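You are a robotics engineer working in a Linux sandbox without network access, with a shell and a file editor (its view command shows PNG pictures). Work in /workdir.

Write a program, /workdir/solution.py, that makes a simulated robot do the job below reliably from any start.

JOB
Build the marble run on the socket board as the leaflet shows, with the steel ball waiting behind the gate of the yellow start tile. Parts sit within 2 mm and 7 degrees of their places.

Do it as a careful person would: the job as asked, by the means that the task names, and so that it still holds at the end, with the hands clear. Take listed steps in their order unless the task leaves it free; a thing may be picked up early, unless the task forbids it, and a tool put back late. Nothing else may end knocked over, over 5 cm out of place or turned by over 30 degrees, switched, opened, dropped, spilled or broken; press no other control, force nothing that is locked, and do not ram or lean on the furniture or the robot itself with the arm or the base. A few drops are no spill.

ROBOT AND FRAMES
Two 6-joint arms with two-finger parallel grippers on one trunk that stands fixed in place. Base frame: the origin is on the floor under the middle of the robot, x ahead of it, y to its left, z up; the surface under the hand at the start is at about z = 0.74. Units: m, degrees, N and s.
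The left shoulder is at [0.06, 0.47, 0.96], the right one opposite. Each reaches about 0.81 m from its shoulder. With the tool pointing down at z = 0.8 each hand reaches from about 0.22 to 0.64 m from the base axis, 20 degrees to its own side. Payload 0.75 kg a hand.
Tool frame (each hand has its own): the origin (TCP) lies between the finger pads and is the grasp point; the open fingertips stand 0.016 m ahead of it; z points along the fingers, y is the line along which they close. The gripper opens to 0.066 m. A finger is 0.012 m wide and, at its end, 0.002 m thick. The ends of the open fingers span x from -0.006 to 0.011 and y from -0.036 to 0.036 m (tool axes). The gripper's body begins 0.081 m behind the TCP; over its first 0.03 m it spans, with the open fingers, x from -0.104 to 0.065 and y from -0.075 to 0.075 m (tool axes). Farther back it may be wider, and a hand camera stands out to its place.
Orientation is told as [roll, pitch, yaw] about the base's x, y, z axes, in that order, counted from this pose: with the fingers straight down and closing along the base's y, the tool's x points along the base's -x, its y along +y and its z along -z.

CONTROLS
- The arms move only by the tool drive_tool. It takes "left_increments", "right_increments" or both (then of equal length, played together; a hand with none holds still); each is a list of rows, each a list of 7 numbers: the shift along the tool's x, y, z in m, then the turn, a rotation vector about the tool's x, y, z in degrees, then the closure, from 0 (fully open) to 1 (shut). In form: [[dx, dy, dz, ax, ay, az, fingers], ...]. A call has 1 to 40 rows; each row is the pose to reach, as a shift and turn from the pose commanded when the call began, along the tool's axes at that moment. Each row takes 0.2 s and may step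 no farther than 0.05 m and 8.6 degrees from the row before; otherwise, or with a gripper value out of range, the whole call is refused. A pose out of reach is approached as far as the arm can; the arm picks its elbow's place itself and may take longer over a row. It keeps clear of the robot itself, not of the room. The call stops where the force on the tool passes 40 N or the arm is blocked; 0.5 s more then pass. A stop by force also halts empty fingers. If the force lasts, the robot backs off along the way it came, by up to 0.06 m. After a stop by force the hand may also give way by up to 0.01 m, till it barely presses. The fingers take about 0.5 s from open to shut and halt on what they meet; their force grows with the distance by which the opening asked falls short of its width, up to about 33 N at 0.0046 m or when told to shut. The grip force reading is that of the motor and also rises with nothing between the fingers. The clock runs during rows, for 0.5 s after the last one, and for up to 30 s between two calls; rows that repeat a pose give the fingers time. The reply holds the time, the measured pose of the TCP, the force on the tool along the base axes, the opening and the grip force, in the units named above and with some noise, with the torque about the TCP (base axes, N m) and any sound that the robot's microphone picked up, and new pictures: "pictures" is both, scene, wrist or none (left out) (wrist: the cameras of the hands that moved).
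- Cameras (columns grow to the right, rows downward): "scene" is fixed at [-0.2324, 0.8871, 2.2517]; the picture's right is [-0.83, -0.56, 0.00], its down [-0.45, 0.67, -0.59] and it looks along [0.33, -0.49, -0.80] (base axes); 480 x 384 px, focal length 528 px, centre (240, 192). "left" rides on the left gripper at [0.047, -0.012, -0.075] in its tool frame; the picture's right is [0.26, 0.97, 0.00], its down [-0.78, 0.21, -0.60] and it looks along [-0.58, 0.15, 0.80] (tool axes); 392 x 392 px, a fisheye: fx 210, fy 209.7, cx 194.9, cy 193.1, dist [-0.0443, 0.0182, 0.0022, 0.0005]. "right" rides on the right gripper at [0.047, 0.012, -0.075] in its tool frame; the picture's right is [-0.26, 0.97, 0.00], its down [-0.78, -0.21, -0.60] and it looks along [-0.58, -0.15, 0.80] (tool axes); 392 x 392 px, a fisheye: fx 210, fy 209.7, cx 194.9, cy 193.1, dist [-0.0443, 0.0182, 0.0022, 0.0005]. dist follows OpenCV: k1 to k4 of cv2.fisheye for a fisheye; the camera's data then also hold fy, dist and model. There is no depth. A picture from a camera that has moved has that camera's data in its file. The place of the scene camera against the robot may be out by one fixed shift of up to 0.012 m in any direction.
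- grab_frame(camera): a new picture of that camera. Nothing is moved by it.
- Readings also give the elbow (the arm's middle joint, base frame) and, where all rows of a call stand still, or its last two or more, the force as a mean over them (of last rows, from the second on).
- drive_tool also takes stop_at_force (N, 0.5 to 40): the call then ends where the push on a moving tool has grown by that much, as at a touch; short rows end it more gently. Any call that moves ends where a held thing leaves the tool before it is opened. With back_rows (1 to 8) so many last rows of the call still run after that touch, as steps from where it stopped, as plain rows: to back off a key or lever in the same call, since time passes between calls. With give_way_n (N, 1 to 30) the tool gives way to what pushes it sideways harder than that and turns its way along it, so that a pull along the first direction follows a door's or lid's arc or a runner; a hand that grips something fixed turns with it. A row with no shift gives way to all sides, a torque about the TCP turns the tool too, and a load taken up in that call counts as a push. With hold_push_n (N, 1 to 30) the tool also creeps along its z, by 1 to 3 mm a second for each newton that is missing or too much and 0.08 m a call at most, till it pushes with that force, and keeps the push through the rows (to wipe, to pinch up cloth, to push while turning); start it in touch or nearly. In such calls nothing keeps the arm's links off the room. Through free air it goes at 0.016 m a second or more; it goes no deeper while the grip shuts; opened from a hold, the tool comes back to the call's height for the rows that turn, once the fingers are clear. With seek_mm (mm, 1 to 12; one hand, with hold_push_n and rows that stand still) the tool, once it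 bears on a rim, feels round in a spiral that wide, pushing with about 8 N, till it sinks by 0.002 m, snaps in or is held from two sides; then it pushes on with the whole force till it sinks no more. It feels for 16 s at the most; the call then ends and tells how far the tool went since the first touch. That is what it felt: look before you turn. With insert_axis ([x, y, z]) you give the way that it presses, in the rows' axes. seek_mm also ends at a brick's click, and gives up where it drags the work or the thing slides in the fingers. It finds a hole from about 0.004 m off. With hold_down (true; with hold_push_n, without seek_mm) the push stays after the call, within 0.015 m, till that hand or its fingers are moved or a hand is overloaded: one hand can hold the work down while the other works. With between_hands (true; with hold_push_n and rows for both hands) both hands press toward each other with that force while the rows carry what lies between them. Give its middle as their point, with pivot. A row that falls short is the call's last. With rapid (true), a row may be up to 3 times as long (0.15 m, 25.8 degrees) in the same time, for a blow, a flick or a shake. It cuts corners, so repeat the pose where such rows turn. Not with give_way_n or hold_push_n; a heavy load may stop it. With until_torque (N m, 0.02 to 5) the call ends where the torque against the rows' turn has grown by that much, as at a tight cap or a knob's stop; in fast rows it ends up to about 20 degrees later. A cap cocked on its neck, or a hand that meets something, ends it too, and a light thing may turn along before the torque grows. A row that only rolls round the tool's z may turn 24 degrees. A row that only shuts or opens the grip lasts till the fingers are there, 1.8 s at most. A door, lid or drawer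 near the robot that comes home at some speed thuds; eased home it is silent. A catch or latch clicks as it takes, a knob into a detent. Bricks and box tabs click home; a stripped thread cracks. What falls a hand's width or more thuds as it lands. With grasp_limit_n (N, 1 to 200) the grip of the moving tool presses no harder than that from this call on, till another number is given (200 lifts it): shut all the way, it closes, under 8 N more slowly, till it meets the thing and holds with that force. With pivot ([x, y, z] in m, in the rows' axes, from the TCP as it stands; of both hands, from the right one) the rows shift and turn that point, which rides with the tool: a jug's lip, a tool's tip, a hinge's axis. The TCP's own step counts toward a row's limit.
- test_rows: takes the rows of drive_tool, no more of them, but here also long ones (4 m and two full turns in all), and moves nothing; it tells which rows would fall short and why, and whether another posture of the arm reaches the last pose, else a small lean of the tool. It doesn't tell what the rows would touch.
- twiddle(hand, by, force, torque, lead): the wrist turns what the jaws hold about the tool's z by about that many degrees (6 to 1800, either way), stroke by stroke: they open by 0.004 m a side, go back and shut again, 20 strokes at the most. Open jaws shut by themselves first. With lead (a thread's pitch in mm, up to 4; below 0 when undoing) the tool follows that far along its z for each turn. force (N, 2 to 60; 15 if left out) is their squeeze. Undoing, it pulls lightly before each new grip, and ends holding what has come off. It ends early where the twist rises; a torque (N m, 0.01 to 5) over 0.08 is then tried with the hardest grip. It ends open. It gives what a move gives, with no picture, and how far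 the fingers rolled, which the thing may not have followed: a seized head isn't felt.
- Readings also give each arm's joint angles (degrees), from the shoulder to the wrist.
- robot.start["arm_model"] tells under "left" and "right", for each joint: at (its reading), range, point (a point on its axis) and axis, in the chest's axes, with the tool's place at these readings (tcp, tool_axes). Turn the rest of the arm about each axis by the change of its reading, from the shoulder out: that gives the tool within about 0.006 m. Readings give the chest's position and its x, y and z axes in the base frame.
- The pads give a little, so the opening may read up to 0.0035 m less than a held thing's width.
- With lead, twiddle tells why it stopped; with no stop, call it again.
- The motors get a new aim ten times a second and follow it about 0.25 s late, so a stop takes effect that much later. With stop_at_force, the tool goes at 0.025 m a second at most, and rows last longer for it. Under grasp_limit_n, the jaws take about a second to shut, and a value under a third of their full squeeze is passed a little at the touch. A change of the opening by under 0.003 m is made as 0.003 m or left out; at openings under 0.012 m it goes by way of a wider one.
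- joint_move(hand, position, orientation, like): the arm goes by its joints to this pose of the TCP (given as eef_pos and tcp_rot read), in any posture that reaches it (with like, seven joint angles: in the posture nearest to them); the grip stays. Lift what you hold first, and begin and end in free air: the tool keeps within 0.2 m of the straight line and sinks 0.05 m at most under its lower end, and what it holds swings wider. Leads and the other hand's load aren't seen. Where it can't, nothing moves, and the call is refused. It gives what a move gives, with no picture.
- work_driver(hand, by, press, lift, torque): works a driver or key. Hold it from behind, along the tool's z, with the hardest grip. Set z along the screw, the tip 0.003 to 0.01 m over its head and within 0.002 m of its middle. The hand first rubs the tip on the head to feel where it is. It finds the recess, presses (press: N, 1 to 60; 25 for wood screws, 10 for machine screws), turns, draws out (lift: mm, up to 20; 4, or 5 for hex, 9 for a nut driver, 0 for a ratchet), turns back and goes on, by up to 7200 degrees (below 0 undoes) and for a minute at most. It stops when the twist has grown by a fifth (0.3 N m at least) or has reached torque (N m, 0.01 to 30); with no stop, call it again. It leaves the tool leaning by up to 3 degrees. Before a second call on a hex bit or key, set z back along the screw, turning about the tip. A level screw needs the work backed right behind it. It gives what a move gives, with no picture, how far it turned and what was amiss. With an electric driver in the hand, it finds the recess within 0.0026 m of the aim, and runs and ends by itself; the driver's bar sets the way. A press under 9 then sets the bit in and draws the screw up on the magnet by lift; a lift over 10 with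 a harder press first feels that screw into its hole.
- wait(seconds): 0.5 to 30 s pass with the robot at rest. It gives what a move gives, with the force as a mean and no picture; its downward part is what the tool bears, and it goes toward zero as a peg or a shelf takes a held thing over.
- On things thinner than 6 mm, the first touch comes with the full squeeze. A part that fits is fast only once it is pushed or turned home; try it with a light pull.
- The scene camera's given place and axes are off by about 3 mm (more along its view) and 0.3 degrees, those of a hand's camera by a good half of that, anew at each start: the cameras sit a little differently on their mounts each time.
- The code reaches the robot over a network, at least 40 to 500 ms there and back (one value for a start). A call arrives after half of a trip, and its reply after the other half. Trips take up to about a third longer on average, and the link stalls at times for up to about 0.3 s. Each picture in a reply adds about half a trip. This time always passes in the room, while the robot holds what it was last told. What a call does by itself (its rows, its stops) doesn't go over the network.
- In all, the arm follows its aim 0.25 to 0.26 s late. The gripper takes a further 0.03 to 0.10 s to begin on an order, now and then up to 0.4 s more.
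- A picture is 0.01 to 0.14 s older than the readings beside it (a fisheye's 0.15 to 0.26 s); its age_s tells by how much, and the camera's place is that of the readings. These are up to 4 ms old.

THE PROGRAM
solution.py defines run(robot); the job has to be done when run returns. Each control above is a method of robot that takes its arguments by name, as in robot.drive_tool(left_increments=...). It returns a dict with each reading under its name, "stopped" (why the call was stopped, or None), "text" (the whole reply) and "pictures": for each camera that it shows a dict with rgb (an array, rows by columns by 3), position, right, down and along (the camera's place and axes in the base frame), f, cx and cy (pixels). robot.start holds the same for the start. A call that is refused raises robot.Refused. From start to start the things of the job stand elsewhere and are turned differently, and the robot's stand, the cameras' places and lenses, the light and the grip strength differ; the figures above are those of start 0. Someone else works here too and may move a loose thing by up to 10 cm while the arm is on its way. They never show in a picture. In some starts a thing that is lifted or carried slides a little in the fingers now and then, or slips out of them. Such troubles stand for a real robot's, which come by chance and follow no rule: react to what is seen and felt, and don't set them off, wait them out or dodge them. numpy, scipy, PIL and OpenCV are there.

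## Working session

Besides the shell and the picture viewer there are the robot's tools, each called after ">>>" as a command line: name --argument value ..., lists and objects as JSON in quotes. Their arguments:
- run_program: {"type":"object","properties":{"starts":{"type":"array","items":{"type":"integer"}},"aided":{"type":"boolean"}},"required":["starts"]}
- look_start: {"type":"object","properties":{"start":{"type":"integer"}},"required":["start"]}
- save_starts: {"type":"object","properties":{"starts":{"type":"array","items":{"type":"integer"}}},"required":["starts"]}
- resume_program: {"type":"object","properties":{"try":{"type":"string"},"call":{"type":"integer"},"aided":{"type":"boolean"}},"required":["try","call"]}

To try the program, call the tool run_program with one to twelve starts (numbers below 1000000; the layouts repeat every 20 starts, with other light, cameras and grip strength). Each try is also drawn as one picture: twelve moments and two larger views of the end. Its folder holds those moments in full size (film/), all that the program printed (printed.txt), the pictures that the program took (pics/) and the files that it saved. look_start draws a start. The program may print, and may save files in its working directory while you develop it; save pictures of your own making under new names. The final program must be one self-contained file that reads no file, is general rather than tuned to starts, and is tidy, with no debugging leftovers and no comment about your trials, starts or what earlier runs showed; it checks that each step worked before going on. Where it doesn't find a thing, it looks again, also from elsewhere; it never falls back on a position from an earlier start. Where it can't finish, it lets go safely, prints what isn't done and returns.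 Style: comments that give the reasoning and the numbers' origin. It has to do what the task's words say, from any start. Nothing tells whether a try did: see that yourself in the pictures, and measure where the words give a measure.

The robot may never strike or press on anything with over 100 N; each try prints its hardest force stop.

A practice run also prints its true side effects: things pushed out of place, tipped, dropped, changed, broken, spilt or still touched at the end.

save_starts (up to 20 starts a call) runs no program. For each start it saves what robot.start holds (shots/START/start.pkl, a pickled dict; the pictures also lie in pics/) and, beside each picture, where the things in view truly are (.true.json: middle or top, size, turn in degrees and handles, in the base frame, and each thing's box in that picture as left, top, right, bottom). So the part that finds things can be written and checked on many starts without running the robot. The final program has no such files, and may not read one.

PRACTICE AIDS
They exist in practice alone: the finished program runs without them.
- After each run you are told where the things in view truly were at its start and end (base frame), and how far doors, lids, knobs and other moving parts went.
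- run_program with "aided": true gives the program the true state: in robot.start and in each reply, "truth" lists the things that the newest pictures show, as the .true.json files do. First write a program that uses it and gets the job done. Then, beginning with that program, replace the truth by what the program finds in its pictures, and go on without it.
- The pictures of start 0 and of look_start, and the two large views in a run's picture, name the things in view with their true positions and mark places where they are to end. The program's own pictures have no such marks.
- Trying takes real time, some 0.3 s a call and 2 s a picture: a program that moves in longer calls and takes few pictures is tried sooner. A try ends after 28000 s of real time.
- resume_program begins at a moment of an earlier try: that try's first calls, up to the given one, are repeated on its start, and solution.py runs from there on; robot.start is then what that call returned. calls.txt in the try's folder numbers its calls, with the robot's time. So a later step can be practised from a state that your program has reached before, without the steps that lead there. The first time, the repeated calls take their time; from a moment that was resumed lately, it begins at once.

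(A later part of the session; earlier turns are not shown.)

```bash
cd /workdir && cat src/60_plan* src/50_arm* src/35_hand*
```

```text
# --------------------------------------------------------------------------
# Choosing a part, an arm and a grip
# --------------------------------------------------------------------------

HOVER = 22 * MM      # the hand looks from this far over where it grips
RELAY_COST = 5.0     # as bad as holding a part with the tool tilted by 40 degrees, twice

# One carry: goal is where the part is to lie, and final tells its seat from a place in between.
Leg = namedtuple("Leg", "cost part arm grip goal final")


class Planner:
    """Neither arm reaches everything, so a part may have to be put down for the other arm, or for another grip."""

    def __init__(self, site, arms):
        self.site, self.arms = site, arms

    def costs(self, arm, kind, pose, but=None):
        """The cost of each of a kind's grips on a part at this pose."""
        tools = pose @ kind.grips
        cost = np.maximum(arm.strain(tools), arm.strain(shift(z=HOVER) @ tools)) + kind.awkwardness / 2
        able = np.isfinite(cost)
        if able.any():
            # A rail on the table is so low that the fingertips have to feel for the table.
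            floor = min(pose[2, 3] - kind.stands, TRAY_Z) - 1.5 * MM
            # What seems sunk into the board is seen too low.
            sunk = max(0, self.site.board[2, 3] + kind.stands - kind.sinks - pose[2, 3]) * self.site.is_over_board(pose)
            cost[able] += np.where(self.site.hand_is_clear(shift(z=sunk) @ tools[able], kind.opening, but, floor), 0, np.inf)
        return cost

    def view(self, kind, pose, tried=()):
        """An arm and a pose of its tool from which a part is seen well: over one of its grips, and unlike those tried."""
        raised = shift(z=HOVER) @ pose
        options = []
        for arm in self.arms:
            tools, costs = raised @ kind.grips, self.costs(arm, kind, raised)
            for view in tried:
                costs = costs + 20 * ramp(angle_between(view, tools), 30 * DEG, 0)
            options.append((costs.min(), arm, tools[np.argmin(costs)]))
        cost, arm, tool = min(options, key=lambda option: option[0])
        if not np.isfinite(cost):
            raise Trouble(f"no arm can look at the {kind.name}")
        return arm, tool

    def grip_in_place(self, step):
        """The arm and the grip that suit a built part best."""
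        pose = self.site.board @ step.pose
        costs = np.array([self.costs(arm, step.kind, pose, step) for arm in self.arms])
        arm, grip = np.unravel_index(np.argmin(costs), costs.shape)
        if not np.isfinite(costs.min()):
            raise Trouble(f"no arm can get at {step.name}")
        return self.arms[arm], step.kind.grips[grip]

    def relay_places(self, kind, but):
        """Free places on the table in front of the board; for the ball, which would roll away there, free sockets."""
        site = self.site
        if kind is BALL:
            spots = carry(site.board, SOCKETS - (0, 0, PEG))
        else:
            toward_robot = -np.sign(site.board[0, 1])
            spots = carry(site.board, [(x, toward_robot * (ROW + BOARD_MARGIN + 0.055), -BOARD_HEIGHT)
                                       for x in (-0.08, 0, 0.08)])
        size = kind.size * MM + 15 * MM
        for x, y, z in spots:
            if all(norm((x, y) - solid.middle) > solid.radius + size for solid in site.solids(but)):
                for yaw in np.arange(0, 360, 30) * DEG:
                    place = level(x, y, z + kind.stands, yaw)
                    if kind is BALL or site.is_clear(carry(place, kind.hull)[None], 5 * MM, -1 * MM, but)[0]:
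                        yield place

    def best_leg(self, parts, seat):
        """The cheapest first carry that brings one of the parts toward a seat."""
        kind = parts[0].kind
        but = parts[0] if len(parts) == 1 else None
        goals, extras = zip(*[(seat @ way, extra) for way, extra in kind.seatings()])
        # At the seat, where half a millimetre counts, an awkward posture weighs twice.
        at_goal = {arm: 2 * np.array([self.costs(arm, kind, shift(z=kind.drop) @ goal, but) + extra
                                      for goal, extra in zip(goals, extras)]) for arm in self.arms}
        # A small cost for turning the hand keeps the choice from wavering between two looks.
        at_part = {(part, arm): self.costs(arm, kind, part.pose, part) + 0.3 * angle_between(arm.tool, part.pose @ kind.grips)
                   for part in parts for arm in self.arms}

        def legs(places, at_place, final, onward=0.0):
            for (part, arm), first in at_part.items():
                total = first + at_place[arm] + onward
                place, grip = np.unravel_index(np.argmin(total), total.shape)
                yield Leg(total[place, grip], part, arm, kind.grips[grip], places[place], final)

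        options = list(legs(goals, at_goal, True))
        places = list(self.relay_places(kind, but)) if min(leg.cost for leg in options) > RELAY_COST else []
        if places:
            lying = {arm: np.array([self.costs(arm, kind, place, but) for place in places]) for arm in self.arms}
            onward = np.min([(lying[arm] + at_goal[arm].min(0)).min(1) for arm in self.arms], 0)
            if kind is BALL:
                # It is let go a little over the socket, and how it is turned there doesn't matter.
                lying = {arm: np.array([self.costs(arm, kind, shift(z=PEG) @ place, but) for place in places])
                         for arm in self.arms}
            options += legs(places, lying, False, RELAY_COST + onward[:, None])
        best = min(options, key=lambda leg: leg.cost)
        if not np.isfinite(best.cost):
            raise Trouble(f"no arm can take the {kind.name} to its place")
        return best


# --------------------------------------------------------------------------
# Moving an arm
# --------------------------------------------------------------------------

def resting(side, q):
    """The command at which the joints rest at q; they sag in proportion to their load."""
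    return q - np.array([0, 0.18, 0.075, 0.6, 0.6, 0]) * DEG * weight_torques(side, q)


def stiction(side, q):
    """How far beyond that a command must lead for a joint to move (command less reading, going both ways)."""
    return np.array([0.18, 0.38 + 0.095 * weight_torques(side, q)[1], 0.47, 0.33, 0.28, 0.35]) * DEG


def bearing(side, position):
    offset = np.asarray(position)[:2] - shoulder(side)[:2]
    return np.arctan2(offset[1], offset[0])


class Arm:
    """One arm, moved in true poses and with its joints' friction allowed for."""

    def __init__(self, robot, side, calibration):
        self.robot, self.side, self.calibration = robot, side, calibration
        self.mount = nominal_mount(side)
        self.closure = 0.0
        self.picture = robot.start["pictures"].get(side)
        self.read(robot.start)
        self.command = read_pose(side, robot.start)   # rows count from it

    @property
    def linkage(self):
        return self.calibration.linkage[self.side]

    @property
    def tool(self):
        return self.linkage.tool(self.q)

    def read(self, reply):
        self.q = read_joints(self.side, reply)
        self.gap = reply[self.side + "_finger_gap"]

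    def can_reach(self, pose, spare=0.0):
        return joint_room(self.linkage.solve(pose)).min() >= spare

    def strain(self, poses):
        """A cost for each of many poses that grows toward the joints' limits; infinite close to them."""
        usual = self.linkage.bend(np.array([0, 45, 70, 0, 50, 0]) * DEG)
        room = joint_room(joints_for(self.side, poses) - usual)
        return np.where(room.min(1) > 3 * DEG, 2 * (ramp(room, 15 * DEG, 0) ** 2).sum(1), np.inf)

    def swing(self, q):
        """Go by joint_move, which also sets the command anew; only for free air."""
        self.command = chain(self.side, resting(self.side, q))[0]
        angles = Rotation.from_matrix((self.command @ DOWN)[:3, :3]).as_euler("xyz", degrees=True)
        try:
            self.robot.joint_move(hand=self.side, position=self.command[:3, 3].tolist(), orientation=angles.tolist())
        except self.robot.Refused as refusal:
            raise Trouble(f"the {self.side} arm refused a move: {refusal}") from refusal
        # It returns as the arm arrives, and a picture is up to 0.26 s old.
        self.read(self.robot.wait(seconds=0.5))

    def play(self, commands):
        """Send joint commands, one a row; steps that are too long for a row are split."""
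        poses, last = [], self.command
        for q in commands:
            pose = chain(self.side, q)[0]
            step = to_step(inv(last) @ pose)
            parts = 1 + int(max(norm(step[:3]) / 0.049, norm(step[3:]) / (8.5 * DEG)))
            poses += [between(last, pose, (k + 1) / parts) for k in range(parts)]
            last = pose
        for first in range(0, len(poses), 40):
            batch = poses[first:first + 40]
            steps = [to_step(inv(self.command) @ pose) for pose in batch]
            rows = [np.r_[step[:3], step[3:] / DEG, self.closure].tolist() for step in steps]
            reply = self.robot.drive_tool(**{self.side + "_increments": rows})
            self.read(reply)
            self.command = batch[-1]
            if reply["stopped"] or "out of reach" in reply["text"]:
                self.swing(self.q)
                raise Trouble(f"the {self.side} arm was stopped: {reply['stopped'] or 'out of reach'}")

    def follow(self, path):
        """Go through joint readings, one a row, each joint's command leading it by its friction."""
        commands, lead, last = [], np.zeros(6), self.q
        for q in path:
            lead = np.clip(lead + (q - last) / (0.15 * DEG), -1, 1)
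            commands.append(resting(self.side, q) + lead * stiction(self.side, q))
            last = q
        self.play(commands + [commands[-1], resting(self.side, last)])

    def straight(self, start, end, speed):
        step = to_step(inv(start) @ end)
        rows = 1 + int(max(norm(step[:3]) / (0.2 * speed), norm(step[3:]) / (7 * DEG)))
        return [self.linkage.solve(between(start, end, (k + 1) / rows)) for k in range(rows)]

    def move(self, *poses, speed=0.15):
        """Go in straight lines through true poses."""
        self.follow([q for a, b in zip((self.tool,) + poses, poses) for q in self.straight(a, b, speed)])

    def sweep(self, start, end, speed=0.2):
        """The way between two poses by the joints, at a height that changes evenly."""
        q0, q1 = self.linkage.solve(start), self.linkage.solve(end)
        rows = 1 + int(max(norm((end - start)[:3, 3]) / (0.2 * speed), np.abs(q1 - q0).max() / (7 * DEG)))
        path = []
        for share in np.arange(1, rows + 1) / rows:
            q = q0 + share * (q1 - q0)
            pose = self.linkage.tool(q)
            pose[2, 3] = start[2, 3] + share * (end[2, 3] - start[2, 3])
            lifted = self.linkage.solve(pose)
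            path.append(lifted if joint_room(lifted).min() > -3 * DEG else q)
        return path

    def lever(self, point):
        """How a point that rides with the tool shifts and turns with each joint."""
        _, points, axes = chain(self.side, self.q + self.linkage.bend(self.q))
        return np.r_[np.cross(axes, point - points).T, axes.T]

    @staticmethod
    def best_nudge(effects, miss):
        """The step of all joints but the shoulder that leaves the least miss, though each joint that moves adds scatter."""
        scatter = np.array([0.08, 0.2, 0.12, 0.18, 0.16]) * DEG
        long = 1.5 * DEG   # longer steps are shunned: they gain little where two joints nearly do the same
        options = []
        for used in list(itertools.product((0, 1), repeat=5))[1:]:
            rows = effects * used
            step = np.linalg.solve(rows.T @ rows + np.eye(5) / long ** 2, rows.T @ miss)
            options.append((norm(rows @ step - miss) ** 2 + norm(step / long) ** 2 + norm(rows * scatter) ** 2 / 2, step))
        return np.insert(min(options, key=lambda option: option[0])[1], 1, 0.0)

    def line_up(self, held, goal, within, above, tries=14):
        """Bring what rides on the tool (held) to where lowering the shoulder alone takes it to the goal.

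        The joints move in jerks of about 0.2 degrees.  That is 2 mm from the shoulder
        but 0.6 mm from the wrist, so the wrist is nudged till a jerk lands well.  This is
        done so far above the goal that nothing is touched; within is in the goal's axes.
        """
        heading = turn("z", -np.arctan2(goal[1, 0], goal[0, 0]))[:3, :3]
        weights = np.delete(np.kron(np.eye(2), heading) / within[:, None], 2, 0)
        for number in range(tries):
            now = self.tool @ held
            lever = self.lever(now[:3, 3])
            miss = np.r_[(goal - now)[:3, 3], to_step(goal @ inv(now))[3:]]
            high = -miss[2]
            # Whatever changes the height will be made up for by the shoulder.
            levelled = weights @ (np.eye(6) - np.outer(lever[:, 1] / lever[2, 1], np.eye(6)[2]))
            miss, others = levelled @ miss, levelled @ np.delete(lever, 1, 1)
            if norm(miss) < 1.35 + 0.05 * number:
                return True
            step = self.best_nudge(others, miss)
            # Any joint may go a jerk farther than it is meant to.
            lowest = high + lever[2] @ step - norm(lever[2] * (step != 0)) * 0.25 * DEG
            if min(high, lowest) < above - 2.5 * MM:
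                self.lower(min(high, lowest) - above)
                continue
            stick = stiction(self.side, self.q)
            far = np.abs(step) > 0.3 * DEG
            rest = resting(self.side, self.q + np.where(far, step, 0))
            push = np.where(far, stick, np.maximum(np.abs(step) / 0.22, 1.3 * stick)) * np.sign(step)
            self.play([rest + push] * (2 if far.any() else 1) + [rest])
        return False

    def lower(self, depth, speed=0.02):
        """Lower the hand by the shoulder alone, so that the other joints stay as they were lined up."""
        angle = -depth / self.lever(self.tool[:3, 3])[2, 1]
        rows = 1 + int(abs(depth) / (0.2 * speed))
        self.follow([self.q + np.eye(6)[1] * angle * (k + 1) / rows for k in range(rows)])

    def set_gap(self, gap):
        """Open or shut the fingers while the arm rests."""
        self.closure = float(np.clip(1 - gap / FULL_GAP, 0, 1))
        self.play([resting(self.side, self.q)] * 2)

    def shot(self):
        """The latest picture, with the camera's pose as now calibrated."""
        shot = Shot(self.picture, self.tool @ self.mount)
        mask_hand(shot, self.tool, self.gap)
        return shot

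    def look(self):
        self.picture = self.robot.grab_frame(camera=self.side)["pictures"][self.side]
        return self.shot()


# --------------------------------------------------------------------------
# The hand as its own camera sees it
# --------------------------------------------------------------------------

FULL_GAP = 0.066
PINCH = shift(3.6 * MM, 0, 16.3 * MM)   # midway between the fingertips' edges, where the toed-in fingers grip


def tool_pose(position, heading, tilt=0.0, roll=0.0):
    """The tool with its camera behind it as seen along heading, and its fingers tilted that way."""
    return level(*position, heading) @ turn("x", roll) @ turn("y", -tilt) @ DOWN


def drawn_back(tool, height):
    """The tool raised within the plane of its fingers, so that they slide past what lies between them."""
    way = np.array([0, 0, 1]) - tool[2, 1] * tool[:3, 1]
    return shift(*way * height / way[2]) @ tool


def nominal_mount(side):
    """The camera in the tool's axes, as the robot's description gives it."""
    s = SIDE[side]
    axes = np.array([[0.26 * s, 0.97, 0.0], [-0.78, 0.21 * s, -0.6], [-0.58, 0.15 * s, 0.8]]).T
    return frame(Rotation.from_matrix(axes).as_matrix(), (0.047, -0.012 * s, -0.075))


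def finger_corners(gap, s):
    """One finger's outline, measured in hand pictures: the near and the far corner of its
    tip, a point up its far edge and one up its back (s is the sign of its y)."""
    corners = np.array([(8.8, 0.1, 16.8), (-1.6, 0.1, 16.8), (-23.1, 5.8, -45), (16.7, 19.6, -25)]) * MM
    return (corners + (0, gap / 2, 0)) * (1, s, 1)


def hand_points(gap):
    """Points on the outside of the fingers and of the gripper's body."""
    points = []
    for s in (-1, 1):
        near, far, up, back = finger_corners(gap, s)
        outer = np.array([0, s, 0]) * MM
        for tip, root in ((near + 2 * outer, back), (far + 2 * outer, up + 20 * outer), (near, back - 16 * outer), (far, up)):
            points += [tip + share * (root - tip) for share in (0, 0.12, 0.3, 0.6, 1)]
    body = itertools.product(np.linspace(-104, 65, 7), np.linspace(-75, 75, 7))
    return np.array(points + [np.array([x, y, -81]) * MM for x, y in body if x in (-104, 65) or abs(y) == 75])


def finger_edges(gap):
    pieces = []
    for s in (-1, 1):
        near, far, up, back = finger_corners(gap, s)
        pieces += [line(near + 0.15 * (far - near), far + 0.15 * (near - far), (0, -s, 0), BRIGHT, 6),
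                   line(far + 0.03 * (up - far), up, (0, -s, 0), BRIGHT, 14),
                   line(near + 0.05 * (back - near), back, (1, 0, 0.3), BRIGHT, 14)]
    return joined(pieces)


def find_mount(side, pictures, gap):
    """The camera's true place on the hand, from the fingers' outline.

    The brightest of several pictures at each pixel shows the black fingers on a light ground.
    """
    shot = Shot({**pictures[0], "rgb": np.max([p["rgb"] for p in pictures], 0)}, nominal_mount(side))
    edges = finger_edges(gap)
    # The cameras are off by about 1 mm across their view and 2 mm along it.
    steps = itertools.product(np.arange(-4, 4.1, 0.5), np.arange(-4, 4.1, 0.5), np.arange(-7, 7.1, 1))
    tries = [shift(*shot.eye[:3, :3] @ step * MM) for step in np.array(list(steps))]
    first = tries[np.argmax(match_scores(shot, tries, edges, full=60))]
    fit = fit_edges(shot, first, edges, slack(3, 3, 0.2, 0.2), expected=np.eye(4), faint=8)
    if not fit.holds(0.7):
        raise Trouble(f"the {side} camera does not show its fingers clearly")
    return inv(fit.pose) @ shot.eye


def mask_hand(shot, tool, gap):
    """Strike the fingers, their knuckles and the palm out of a shot's free pixels."""
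    hidden = np.zeros_like(shot.free)
    for s in (-1, 1):
        near, far, up, back = finger_corners(gap, s)
        knuckle = [back + np.array([x, s * y, z]) * MM for x, y, z in ((6, 4, -6), (10, 25, -15), (-20, 60, -45))]
        corners = np.array([near, back, *knuckle, far + 1.4 * (up - far), far, near])
        outline = np.concatenate([np.linspace(a, b, 8) for a, b in zip(corners, corners[1:])])
        cv2.fillPoly(hidden, [np.int32(np.round(shot.pixels(carry(tool, outline))))], 1)
    hidden[340:] = 1
    shot.free[cv2.dilate(hidden, np.ones((5, 5), np.uint8)) > 0] = 0
```

```bash
cd /workdir && cat src/45_parts*
```

```text
# --------------------------------------------------------------------------
# The parts.  Sizes are in mm here, fitted to hand pictures from several sides.
# --------------------------------------------------------------------------

STOREY = 10 * MM    # the body of a riser or tile
PEG = 3 * MM        # the hexagonal peg under it, and the depth of a socket

Solid = namedtuple("Solid", "middle radius low high")   # an upright cylinder


def mm_line(start, end, count, across=(0, 1, 0), grows=ANY):
    return line(np.array(start) * MM, np.array(end) * MM, across, grows, count)


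def mm_arc(radius, z, count, first=0.0, last=360.0, middle=(0, 0), grows=ANY):
    return arc(radius * MM, z * MM, grows, count, first, last, np.array(middle) * MM)


def grip_pose(heading, tilt, roll, depth, offset=0.0):
    """The tool with the lower corner of its 10.4 mm wide fingertips this far under the origin (degrees and mm).

    With an offset, the tool is shifted along its x.
    """
    lean = np.sin(tilt * DEG)
    beyond = (depth - 5.2 * abs(lean) - offset * lean) / np.cos(tilt * DEG)
    return tool_pose((0, 0, 0), heading * DEG, tilt * DEG, roll * DEG) @ shift(offset * MM, 0, beyond * MM) @ inv(PINCH)


class Kind:
    """What a sort of part looks like, and how it can be held."""

    name = ""
    period = 2 * np.pi   # after this turn it looks and fits the same
    stands = 0.0         # its origin's height over a flat top that it lies on
    sinks = PEG          # how much lower it can lie on the board, in a socket
    laid_out = 0.0       # its origin's height over the table as it is laid out
    face = 0.0           # the height, over its origin, of what is seen from above
    width = 0.0          # between the fingers
    opening = FULL_GAP   # of the fingers as they come and go
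    cylinders = ()       # x, y, radius, bottom and top of the cylinders that it is made of
    cell = 2 * MM        # of the plan in which it is sought
    stencil_yaws = (0.0,)
    freedom = np.ones(6)   # which of the six numbers of its pose a picture tells
    blur = 0.0           # evens out glints before its edges are fitted
    contrast = 0.3       # the least difference of its tint between it and its surroundings
    distinct = -1, -1    # the same for each of its pairs of zones by itself, off the board and on it
    sure = 0.8           # the least share of its edges that match where it is found anew
    likely = 0.68        # the same, where it is expected
    drop = 2.5 * MM      # how far over its seat it is let go
    guided = PEG         # below this height over its seat it can touch the seat's sides
    within = slack(0.5, 1.5, 1.5, 1)   # how well it is lined up before that
    play = slack(1.5, 1.5, 2, 5)       # how far from its seat it may be seen when it sits there

    def __init__(self):
        poses, awkwardness = zip(*self.list_grips())
        self.grips, self.awkwardness = np.array(poses), np.array(awkwardness)
        self.size = max(np.hypot(x, y) + radius for x, y, radius, _, _ in self.cylinders)
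        # Points around its underside, to keep it off things while it is carried.
        self.hull = np.concatenate([mm_arc(radius, -self.stands / MM, int(radius / 2) + 1, middle=(x, y)).points
                                    for x, y, radius, _, _ in self.cylinders])

    def list_grips(self):
        """Yield each pose of the tool in the part's axes, with a cost for how awkward it is."""
        raise NotImplementedError

    def tint(self, rgb):
        """How much each cell of a plan has of the part's look, from 0 to 1; steel is grey, and unlike the ground around it."""
        ground = cv2.medianBlur(np.uint8(np.clip(rgb, 0, 255)), 45)
        blueness = rgb[..., 2] / (rgb[..., 0] + 5)
        return ramp(norm(rgb - ground, axis=-1), 20, 110) * ramp(blueness, 0.65, 0.8) * ramp(blueness, 1.7, 1.4)

    def zones(self, x, y):
        """Pairs of zones around its origin (x and y in mm): the first has that look, the second has not."""
        raise NotImplementedError

    def outline(self, eye):
        """The edges that fix its place, for a camera at this point of its own axes."""
        raise NotImplementedError

    def edges(self, eye):
        """All of its edges."""
        return self.outline(eye)

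    def looks(self):
        """Itself, and what else it may look like."""
        return [self]

    def solids(self, pose):
        for x, y, radius, low, high in np.array(self.cylinders) * MM:
            middle = carry(pose, (x, y, 0))
            yield Solid(middle[:2], radius, middle[2] + low, middle[2] + high)

    def seatings(self):
        """Each way to let it go over a seat, in the seat's axes, with a cost."""
        return [(turn("z", yaw), 0.0) for yaw in np.arange(0, 2 * np.pi - 1e-6, self.period)]

    def fills(self, gap):
        """Whether fingers shut to this gap hold it; the pads give up to 3.5 mm."""
        return -4.5 * MM < gap - self.width < 2 * MM

    def sits(self, miss):
        """Whether it is in its place when seen this step off it: a peg that has missed lies 3 mm high, or leans by 5 degrees."""
        return norm(miss[:2]) < 2.5 * MM and abs(miss[2]) < 1.8 * MM and norm(miss[3:5]) < 2.5 * DEG and abs(miss[5]) < 12 * DEG

    def turned_like(self, seat, pose):
        """Of the ways to sit on a seat, the one nearest to a pose."""
        yaw = yaw_of(inv(seat) @ pose)
        return seat @ turn("z", yaw - wrap(yaw, self.period))


class Disc(Kind):
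    """A riser or tile; its origin is the middle of the face that it stands on, above its peg."""

    radius = 29.5
    stands = PEG
    laid_out = 7 * MM
    face = STOREY
    contrast = 0.2
    ports = ()       # directions of its pockets, in degrees
    rim = None       # the top edge of its wall
    inner = None     # the edges that fix its turn

    def __init__(self):
        self.width = 2 * self.radius * MM
        self.cylinders = ((0, 0, self.radius - 0.3, 0, 9.5),) + self.cylinders
        super().__init__()

    def list_grips(self):
        for heading, tilt in itertools.product(range(0, 360, 5), range(0, 46, 5)):
            # A finger is 10 degrees wide to each side at the rim, and a pocket 13.
            if all(abs(wrap(heading + 90 - port, 180)) >= 30 for port in self.ports):
                # The fingertips' middle is 4 to 5.5 mm up its wall, so that their lower corner stays clear.
                pose = shift(z=(4 + 2 * np.sin(tilt * DEG)) * MM) @ tool_pose((0, 0, 0), heading * DEG, tilt * DEG)
                # Beyond 30 degrees the camera sees its top at a very flat angle.
                yield pose @ inv(PINCH), (tilt / 25) ** 2 + (tilt / 30) ** 6

    def zones(self, x, y):
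        distance = np.hypot(x, y) - self.radius
        return [(distance < -3, (distance > 4) & (distance < 10))]

    def edges(self, eye):
        return self.outline(eye) + self.inner


class Riser(Disc):
    name = "teal riser"
    radius = 22.5
    period = 60 * DEG
    rim = mm_arc(22.35, 10, 36, grows=-RED)
    inner = hexagon(14.95 * MM, STOREY, GREEN, 5)
    within = slack(0.5, 1.5, 1.5, 1.3)

    def tint(self, rgb):
        return ramp(1 - rgb[..., 0] / (rgb[..., 1:].min(-1) + 5), 0.15, 0.35)

    def outline(self, eye):
        """Both edges of the white ring, which reaches 1.3 mm down the wall."""
        faces = ((eye - self.rim.points) * self.rim.across).sum(1) > 0
        outer = Edges(self.rim.points - np.outer(faces, (0, 0, 1.3 * MM)), *self.rim.fields()[1:])
        return outer + mm_arc(20.7, 10, 36, grows=RED)


def pocket_edges(port):
    """The top of the 13.6 mm wide pocket that takes a rail's end."""
    return joined(mm_line((23, y, 10), (28.3, y, 10), 3) for y in (-6.8, 6.8)).at(turn("z", port * DEG))


class Tile(Disc):
    def outline(self, eye):
        """The wall's top, and its foot where it faces the camera; neither where the two can't be told apart."""
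        sight = eye - self.rim.points
        wall = self.rim.points[:, 2] * (sight * self.rim.across).sum(1) / norm(sight, axis=1)
        foot = Edges(self.rim.points * (1, 1, 0), *self.rim.fields()[1:])
        return self.rim[(wall < 0.4 * MM) | (wall > 2.2 * MM)] + foot[wall > 2.2 * MM]


class Bend(Tile):
    name = "white bend tile"
    ports = (180, 60)
    rim = mm_arc(29.5, 10, 32, 196, 404) + mm_arc(29.5, 10, 14, 76, 164)
    inner = joined([pocket_edges(180), pocket_edges(60)]
                   + [mm_arc(36.95 + side, 10, 12, 272, 328, (-21.33, 36.95)) for side in (-6.66, 6.66)])

    def tint(self, rgb):
        return ramp(rgb.min(-1), 100, 170)


class Catch(Tile):
    name = "orange catch tile"
    ports = (180,)
    rim = mm_arc(29.5, 10, 44, -164, 164)
    inner = joined([mm_arc(19.4, 10, 28, -155, 155)] + [mm_line((-19, y, 10), (-28.3, y, 10), 7) for y in (-6.8, 6.8)])

    def tint(self, rgb):
        red, green, blue = np.moveaxis(rgb + 5, -1, 0)
        return ramp(green / red, 0.72, 0.6) * ramp(blue / red, 0.55, 0.42)


class Start(Tile):
    """Its half away from the pocket is 6 mm higher and carries the gate's button."""

    name = "yellow start tile"
    ports = (0,)
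    cylinders = ((-15, 0, 14, 0, 15.5), (-9, 17, 10, 0, 15.5), (-10, -16.7, 5.5, 0, 23.3))
    rim = mm_arc(29.5, 16, 24, 92, 268) + mm_arc(29.5, 10, 9, 16, 76) + mm_arc(29.5, 10, 9, -76, -16)
    inner = joined([pocket_edges(0), mm_arc(6.6, 16, 6, 90, 270, (-15.5, 0)), mm_arc(5.8, 23.8, 12, middle=(-10, -16.7))]
                   + [mm_line((1.75, 8 * s, 16), (1.75, 28.5 * s, 16), 6, (1, 0, 0))
                      + mm_line((-14, 6.6 * s, 16), (1, 6.6 * s, 16), 5)
                      + mm_line((8, 6 * s, 10), (21, 6.8 * s, 10), 4) for s in (-1, 1)])

    def tint(self, rgb):
        red, green, blue = np.moveaxis(rgb + 5, -1, 0)
        return ramp(green / red, 0.6, 0.72) * ramp(blue / green, 0.55, 0.4)


class Rail(Kind):
    """Two steel rods, joined near each end by a cream plate with cheeks; its origin lies between the rods."""

    period = np.pi
    stands = 3.2 * MM
    sinks = 0.0
    laid_out = 14 * MM   # on two supports
    width = 12.6 * MM
    opening = 27 * MM
    cell = 1 * MM
    stencil_yaws = np.arange(0, 180, 4) * DEG
    blur = 0.5 * MM
    distinct = 0.2, -1
    sure = 0.75
    likely = 0.6
    drop = 4 * MM
    guided = 7 * MM
    cheek_ends = (-1, 1)   # the ends whose cheeks are brighter than the ground

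    def __init__(self, name, half, holds, middle_plate=()):
        self.name, self.half, self.holds = name, half, holds
        self.plate_ends = (half - 8.3, half - 17) + middle_plate
        self.within = np.array([0.8 * MM, 0.5 * MM, 2.5 * MM, 6 * DEG, 1.5 / half, 0.5 / half])
        self.play = np.array([1.5 * MM, 1 * MM, 1.5 * MM, 2 * DEG, 1.5 / half, 1 * DEG])
        self.cylinders = tuple((x, 0, 7, -3, 2) for x in np.linspace(7 - half, half - 7, int(half / 4)))
        super().__init__()

    def list_grips(self):
        for x, heading, tilt, roll, depth in itertools.product(
                self.holds, (0, 180), range(-40, 41, 5), range(-15, 16, 5), (5.5, 4.5, 3.2)):
            # Rolled fingers meet one rod nearer to their tips.
            spare = depth - 6.3 * abs(np.sin(roll * DEG))
            if spare >= 2.5:
                # Tilted toward its camera, the hand looks straight down; the other way, it soon sees the far end edge on.
                cost = (tilt / (50 if tilt < 0 else 16)) ** 2 + (roll / 9) ** 2 + (x / 30) ** 2 + (5.5 - spare) / 2
                yield shift(x * MM) @ grip_pose(heading, tilt, roll, depth), cost

    def seatings(self):
        """Let go with one rod low and over its place, it rolls flat in the pockets; that lets the hand reach farther."""
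        return [(flip @ shift(y=-np.sign(roll) * 5 * MM * (1 - np.cos(roll))) @ turn("x", roll), (roll / (16 * DEG)) ** 2)
                for flip, _ in super().seatings() for roll in np.arange(-30, 31, 6) * DEG]

    def sits(self, miss):
        """It has about 1.2 mm of play along the pockets; an end that has missed its pocket lies 4 mm too high or more."""
        beside, above = np.abs(miss[1:3]) + np.abs(miss[[5, 4]]) * self.half * MM
        return abs(miss[0]) < 2 * MM and beside < 1.6 * MM and above < 2.3 * MM

    def zones(self, x, y):
        """Each half by itself, so that the rods have to end where they should."""
        pairs = []
        for s in (-1, 1):
            inward, rods = self.half - s * x, np.abs(np.abs(y) - 5) < 1.1
            plate = np.any([np.abs(s * x - end + 4.35) < 6.5 for end in self.plate_ends[::2]], 0)
            between = (np.abs(y) < 1.6) & ~plate
            pairs += [(rods & (inward > 2) & (s * x > 0), between & (inward > 0) & (s * x > 0)),
                      (rods & (inward > 2) & (s * x > 0), (np.abs(np.abs(y) - 11.5) < 1.5) & (inward > 0) & (s * x > 0)),
                      (rods & (inward > 1) & (inward < 7), rods & (inward < -2.5) & (inward > -9))]
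        return pairs

    def outline(self, eye):
        """The plates' ends, the cheeks' bright tops and the rods' tips; few points on the rods' sides, which mirror the room."""
        pieces = [mm_line((s * x, -2.3, -1.8), (s * x, 2.3, -1.8), 4, (1, 0, 0)) for s in (-1, 1) for x in self.plate_ends]
        for s, side in itertools.product((-1, 1), repeat=2):
            pieces.append(mm_line((side * self.half, 5 * s - 0.4, 0), (side * self.half, 5 * s + 0.4, 0), 2, (1, 0, 0)))
            y = 7.45 * s + 0.8 * side
            pieces += [mm_line((end * (self.half - 9.2), y, 2.7), (end * (self.half - 18.6), y, 2.7), 4, (0, side, 0), -BRIGHT)
                       for end in self.cheek_ends]
            # A rod's outline lies to each side of its axis, across the line of sight; cheeks hide some of the outer one.
            across = unit(np.array([0, eye[2], 5 * s * MM - eye[1]]))
            point, length = np.array([0, 5 * s, 0]) + 1.3 * side * across, np.array([self.half - 1, 0, 0])
            rod = mm_line(point - length, point + length, int(self.half / 6), across)
            from_end = self.half - np.abs(rod.points[:, 0]) / MM
            pieces.append(rod[(side != s) | (from_end < 7) | (from_end > 21)])
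        return joined(pieces)

    def looks(self):
        """Over the white board the cheeks may be darker than the ground."""
        shaded = copy.copy(self)
        shaded.cheek_ends = ()
        return [self, shaded]


class Ball(Kind):
    name = "steel ball"
    period = 10 * DEG
    stands = 6.35 * MM
    laid_out = 17 * MM   # on a post
    width = 12.7 * MM
    opening = 20 * MM
    cylinders = ((0, 0, 6.35, -6, 6),)
    cell = 1 * MM
    freedom = np.array([1, 1, 0.1, 0.01, 0.01, 0.01])
    contrast = 0.4
    distinct = 0.5, 0.3
    sure = 0.85
    likely = 0.55
    drop = guided = 5 * MM
    within = slack(0.8, 2, 5, 5)
    dip = 0.0            # how far under the level the edge of the ground lies that it mirrors

    def list_grips(self):
        for heading, tilt, depth in itertools.product(range(0, 360, 10), range(0, 46, 5), (3.4, 4.4)):
            # Tilted fingers take it nearer to their lower corner, which leaves more of them beyond its middle.
            pose = grip_pose(heading, tilt, 0, depth, -2.6 * np.sin(tilt * DEG))
            yield pose, (tilt / 30) ** 2 + (4.4 - depth)

    def zones(self, x, y):
        """Its surroundings on each side by themselves, since a rail's plate has rods on two sides only."""
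        distance, side = np.hypot(x, y), np.arctan2(y, x) // (60 * DEG) % 6
        return [(distance < 4.6, (distance > 7) & (distance < 11) & (side == k)) for k in range(6)]

    def outline(self, eye):
        """The horizon as the ball mirrors it: the room above is bluer than anything that the ball lies on."""
        normals = unit(unit(eye) + mm_arc(1, 0, 24).across * np.cos(self.dip) - (0, 0, np.sin(self.dip)))
        along = unit(np.roll(normals, -1, 0) - np.roll(normals, 1, 0))
        return Edges(self.stands * normals, along, np.cross(along, unit(eye)), -BLUE)

    def looks(self):
        """In a socket it mirrors the white board down to the socket's rim, 10 mm out and 6 mm down."""
        sunk = copy.copy(self)
        sunk.dip = 31 * DEG
        return [self, sunk]

    def seatings(self):
        """Let go a little up the groove, it rolls down to the gate."""
        return [(shift(-3.5 * MM) @ way, cost) for way, cost in super().seatings()]

    def sits(self, miss):
        return norm(miss[:3]) < 4.5 * MM

    def turned_like(self, seat, pose):
        return frame(pose[:3, :3], seat[:3, 3])


RISER, BEND, CATCH, START, BALL = Riser(), Bend(), Catch(), Start(), Ball()
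SHORT_RAIL = Rail("short track rail", 36.7, holds=(0,))
LONG_RAIL = Rail("long track rail", 66.7, holds=(-22, -14, 0, 14, 22), middle_plate=(3.8,))
KINDS = RISER, START, CATCH, BEND, LONG_RAIL, SHORT_RAIL, BALL   # large ones first, as they have bits like small ones


def eye_of(shot, pose):
    return carry(inv(pose), shot.eye[:3, 3])


def fits_near(shot, kind, guess, loose, axes):
    """Yield fits of a part: a disc's from the guess itself, then anything's from a search around it."""
    own = inv(axes) @ guess

    def settle(pose):
        expected = axes
        if isinstance(kind, Disc):
            outline = kind.outline(eye_of(shot, pose @ own)).at(own)
            pose = fit_edges(shot, pose, outline, np.r_[loose[:5], 0.1 * DEG], (3, 2)).pose
            swing = round(min(3 * loose[5], kind.period / 2) / DEG)
            yaws = np.arange(-swing, swing + 1) * DEG
            turns = own @ np.array([turn("z", yaw) for yaw in yaws]) @ inv(own)
            pose = pose @ turns[np.argmax(match_scores(shot, pose @ turns, kind.inner.at(own)) - 0.01 * (yaws / loose[5]) ** 2)]
            expected = axes @ own @ turn("z", yaw_of(inv(guess) @ pose @ own)) @ inv(own)
        fit = fit_edges(shot, pose, kind.edges(eye_of(shot, pose @ own)).at(own), loose, (2.5, 2, 1.5), expected)
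        return fit._replace(pose=fit.pose @ own)

    if isinstance(kind, Disc):
        yield settle(axes)
    yield settle(search(shot, axes, kind.edges(eye_of(shot, guess)).at(own), loose))


def locate(shot, kind, guess, *slacks, axes=None, wary=0.0):
    """Fit a part near a guess, with each slack in turn till the fit is good; they are in its own axes, or in those given.

    One picture tells little about the distance along the line of sight, so a later fit has to match
    5 % more of the edges than an earlier one, and a further share (wary) if it has another slack.
    """
    if kind.blur:
        shot = shot.blurred(kind.blur * shot.focal[0] / norm(eye_of(shot, guess)))
    best, bar = None, -np.inf
    for (number, loose), look in itertools.product(enumerate(slacks), kind.looks()):
        for fit in fits_near(shot, look, guess, loose * kind.freedom, guess if axes is None else axes):
            score = fit.matched - (1 / 3 + number * wary) * fit.shown
            if score > bar:
                best, bar = fit, score + 0.05 * fit.shown
            if best.holds(0.88):
                return best
    return best


def locate_held(shot, kind, tool, held, fresh):
    """Fit a part in the fingers: it lies midway between them, but may have slid or swung in their plane."""
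    pinch, guess = tool @ PINCH, tool @ held
    across = pinch[:3, 1]
    forward = unit(np.cross(across, guess[:3, 2]))
    slacks = [np.array([3 * MM, 0.25 * MM, 3 * MM, 2 * DEG, 4 * DEG, 6 * DEG])]
    if isinstance(kind, Rail):
        # The flat fingers leave a rail hardly any turn about the upright, but it may roll as they shut (fresh).
        along, slacks[0][5] = forward * np.sign(forward @ guess[:3, 0]), 0.35 * DEG
        guess[:3, :3] = np.array([along, np.cross(guess[:3, 2], along), guess[:3, 2]]).T
        slacks[0][3] = (9 if fresh else 2) * DEG
        # Its distance and slope were seen better while it lay level, so those are kept if they will do.
        slacks.insert(0, np.array([0.25 * MM, 0.25 * MM, 0.25 * MM, 1 * DEG, 0.25 * DEG, 0.35 * DEG]))
    guess[:3, 3] -= across * (across @ (guess - pinch)[:3, 3])
    axes = frame(np.array([forward, across, np.cross(forward, across)]).T, pinch[:3, 3])
    return locate(shot, kind, guess, *slacks, axes=axes, wary=0.0 if fresh else 0.06)


def spot(shot, kind, height):
    """Poses at this height at which the picture shows the kind's look in the kind's shape, the best first."""
    ahead = shot.eye[:3, 3] + (shot.eye[2, 3] - height) * shot.eye[:3, 2] / 4
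    colours, shown, points = shot.plan(shift(ahead[0], ahead[1], height + kind.face), 0.24, kind.cell)
    tint = np.float32(np.where(shown, kind.tint(colours), 0))
    x, y = plan_grid(kind.size + 15, kind.cell / MM)
    answers = []
    for yaw in kind.stencil_yaws:
        pairs = kind.zones(x * np.cos(yaw) + y * np.sin(yaw), y * np.cos(yaw) - x * np.sin(yaw))
        stencil = np.mean([inside / inside.sum() - outside / outside.sum() for inside, outside in pairs], 0)
        answers.append(cv2.filter2D(tint, -1, np.float32(stencil), borderType=cv2.BORDER_CONSTANT))
    answer, best_yaw = np.max(answers, 0), np.argmax(answers, 0)
    while answer.max() > kind.contrast:
        row, column = np.unravel_index(np.argmax(answer), answer.shape)
        yield level(*points[row, column, :2], height, kind.stencil_yaws[best_yaw[row, column]])
        cv2.circle(answer, (int(column), int(row)), int(kind.width / kind.cell), 0.0, -1)


def stands_out(shot, kind, pose):
    """The least contrast among a kind's pairs of zones at a pose; what is hidden counts against it."""
    reach = kind.size + 30
    colours, shown, _ = shot.plan(pose @ shift(z=kind.face), reach * MM, kind.cell)
    tint = kind.tint(colours)
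    return min(np.where(shown, tint, 0)[inside].mean() - np.where(shown, tint, 1)[outside].mean()
               for inside, outside in kind.zones(*plan_grid(reach, kind.cell / MM)))
```

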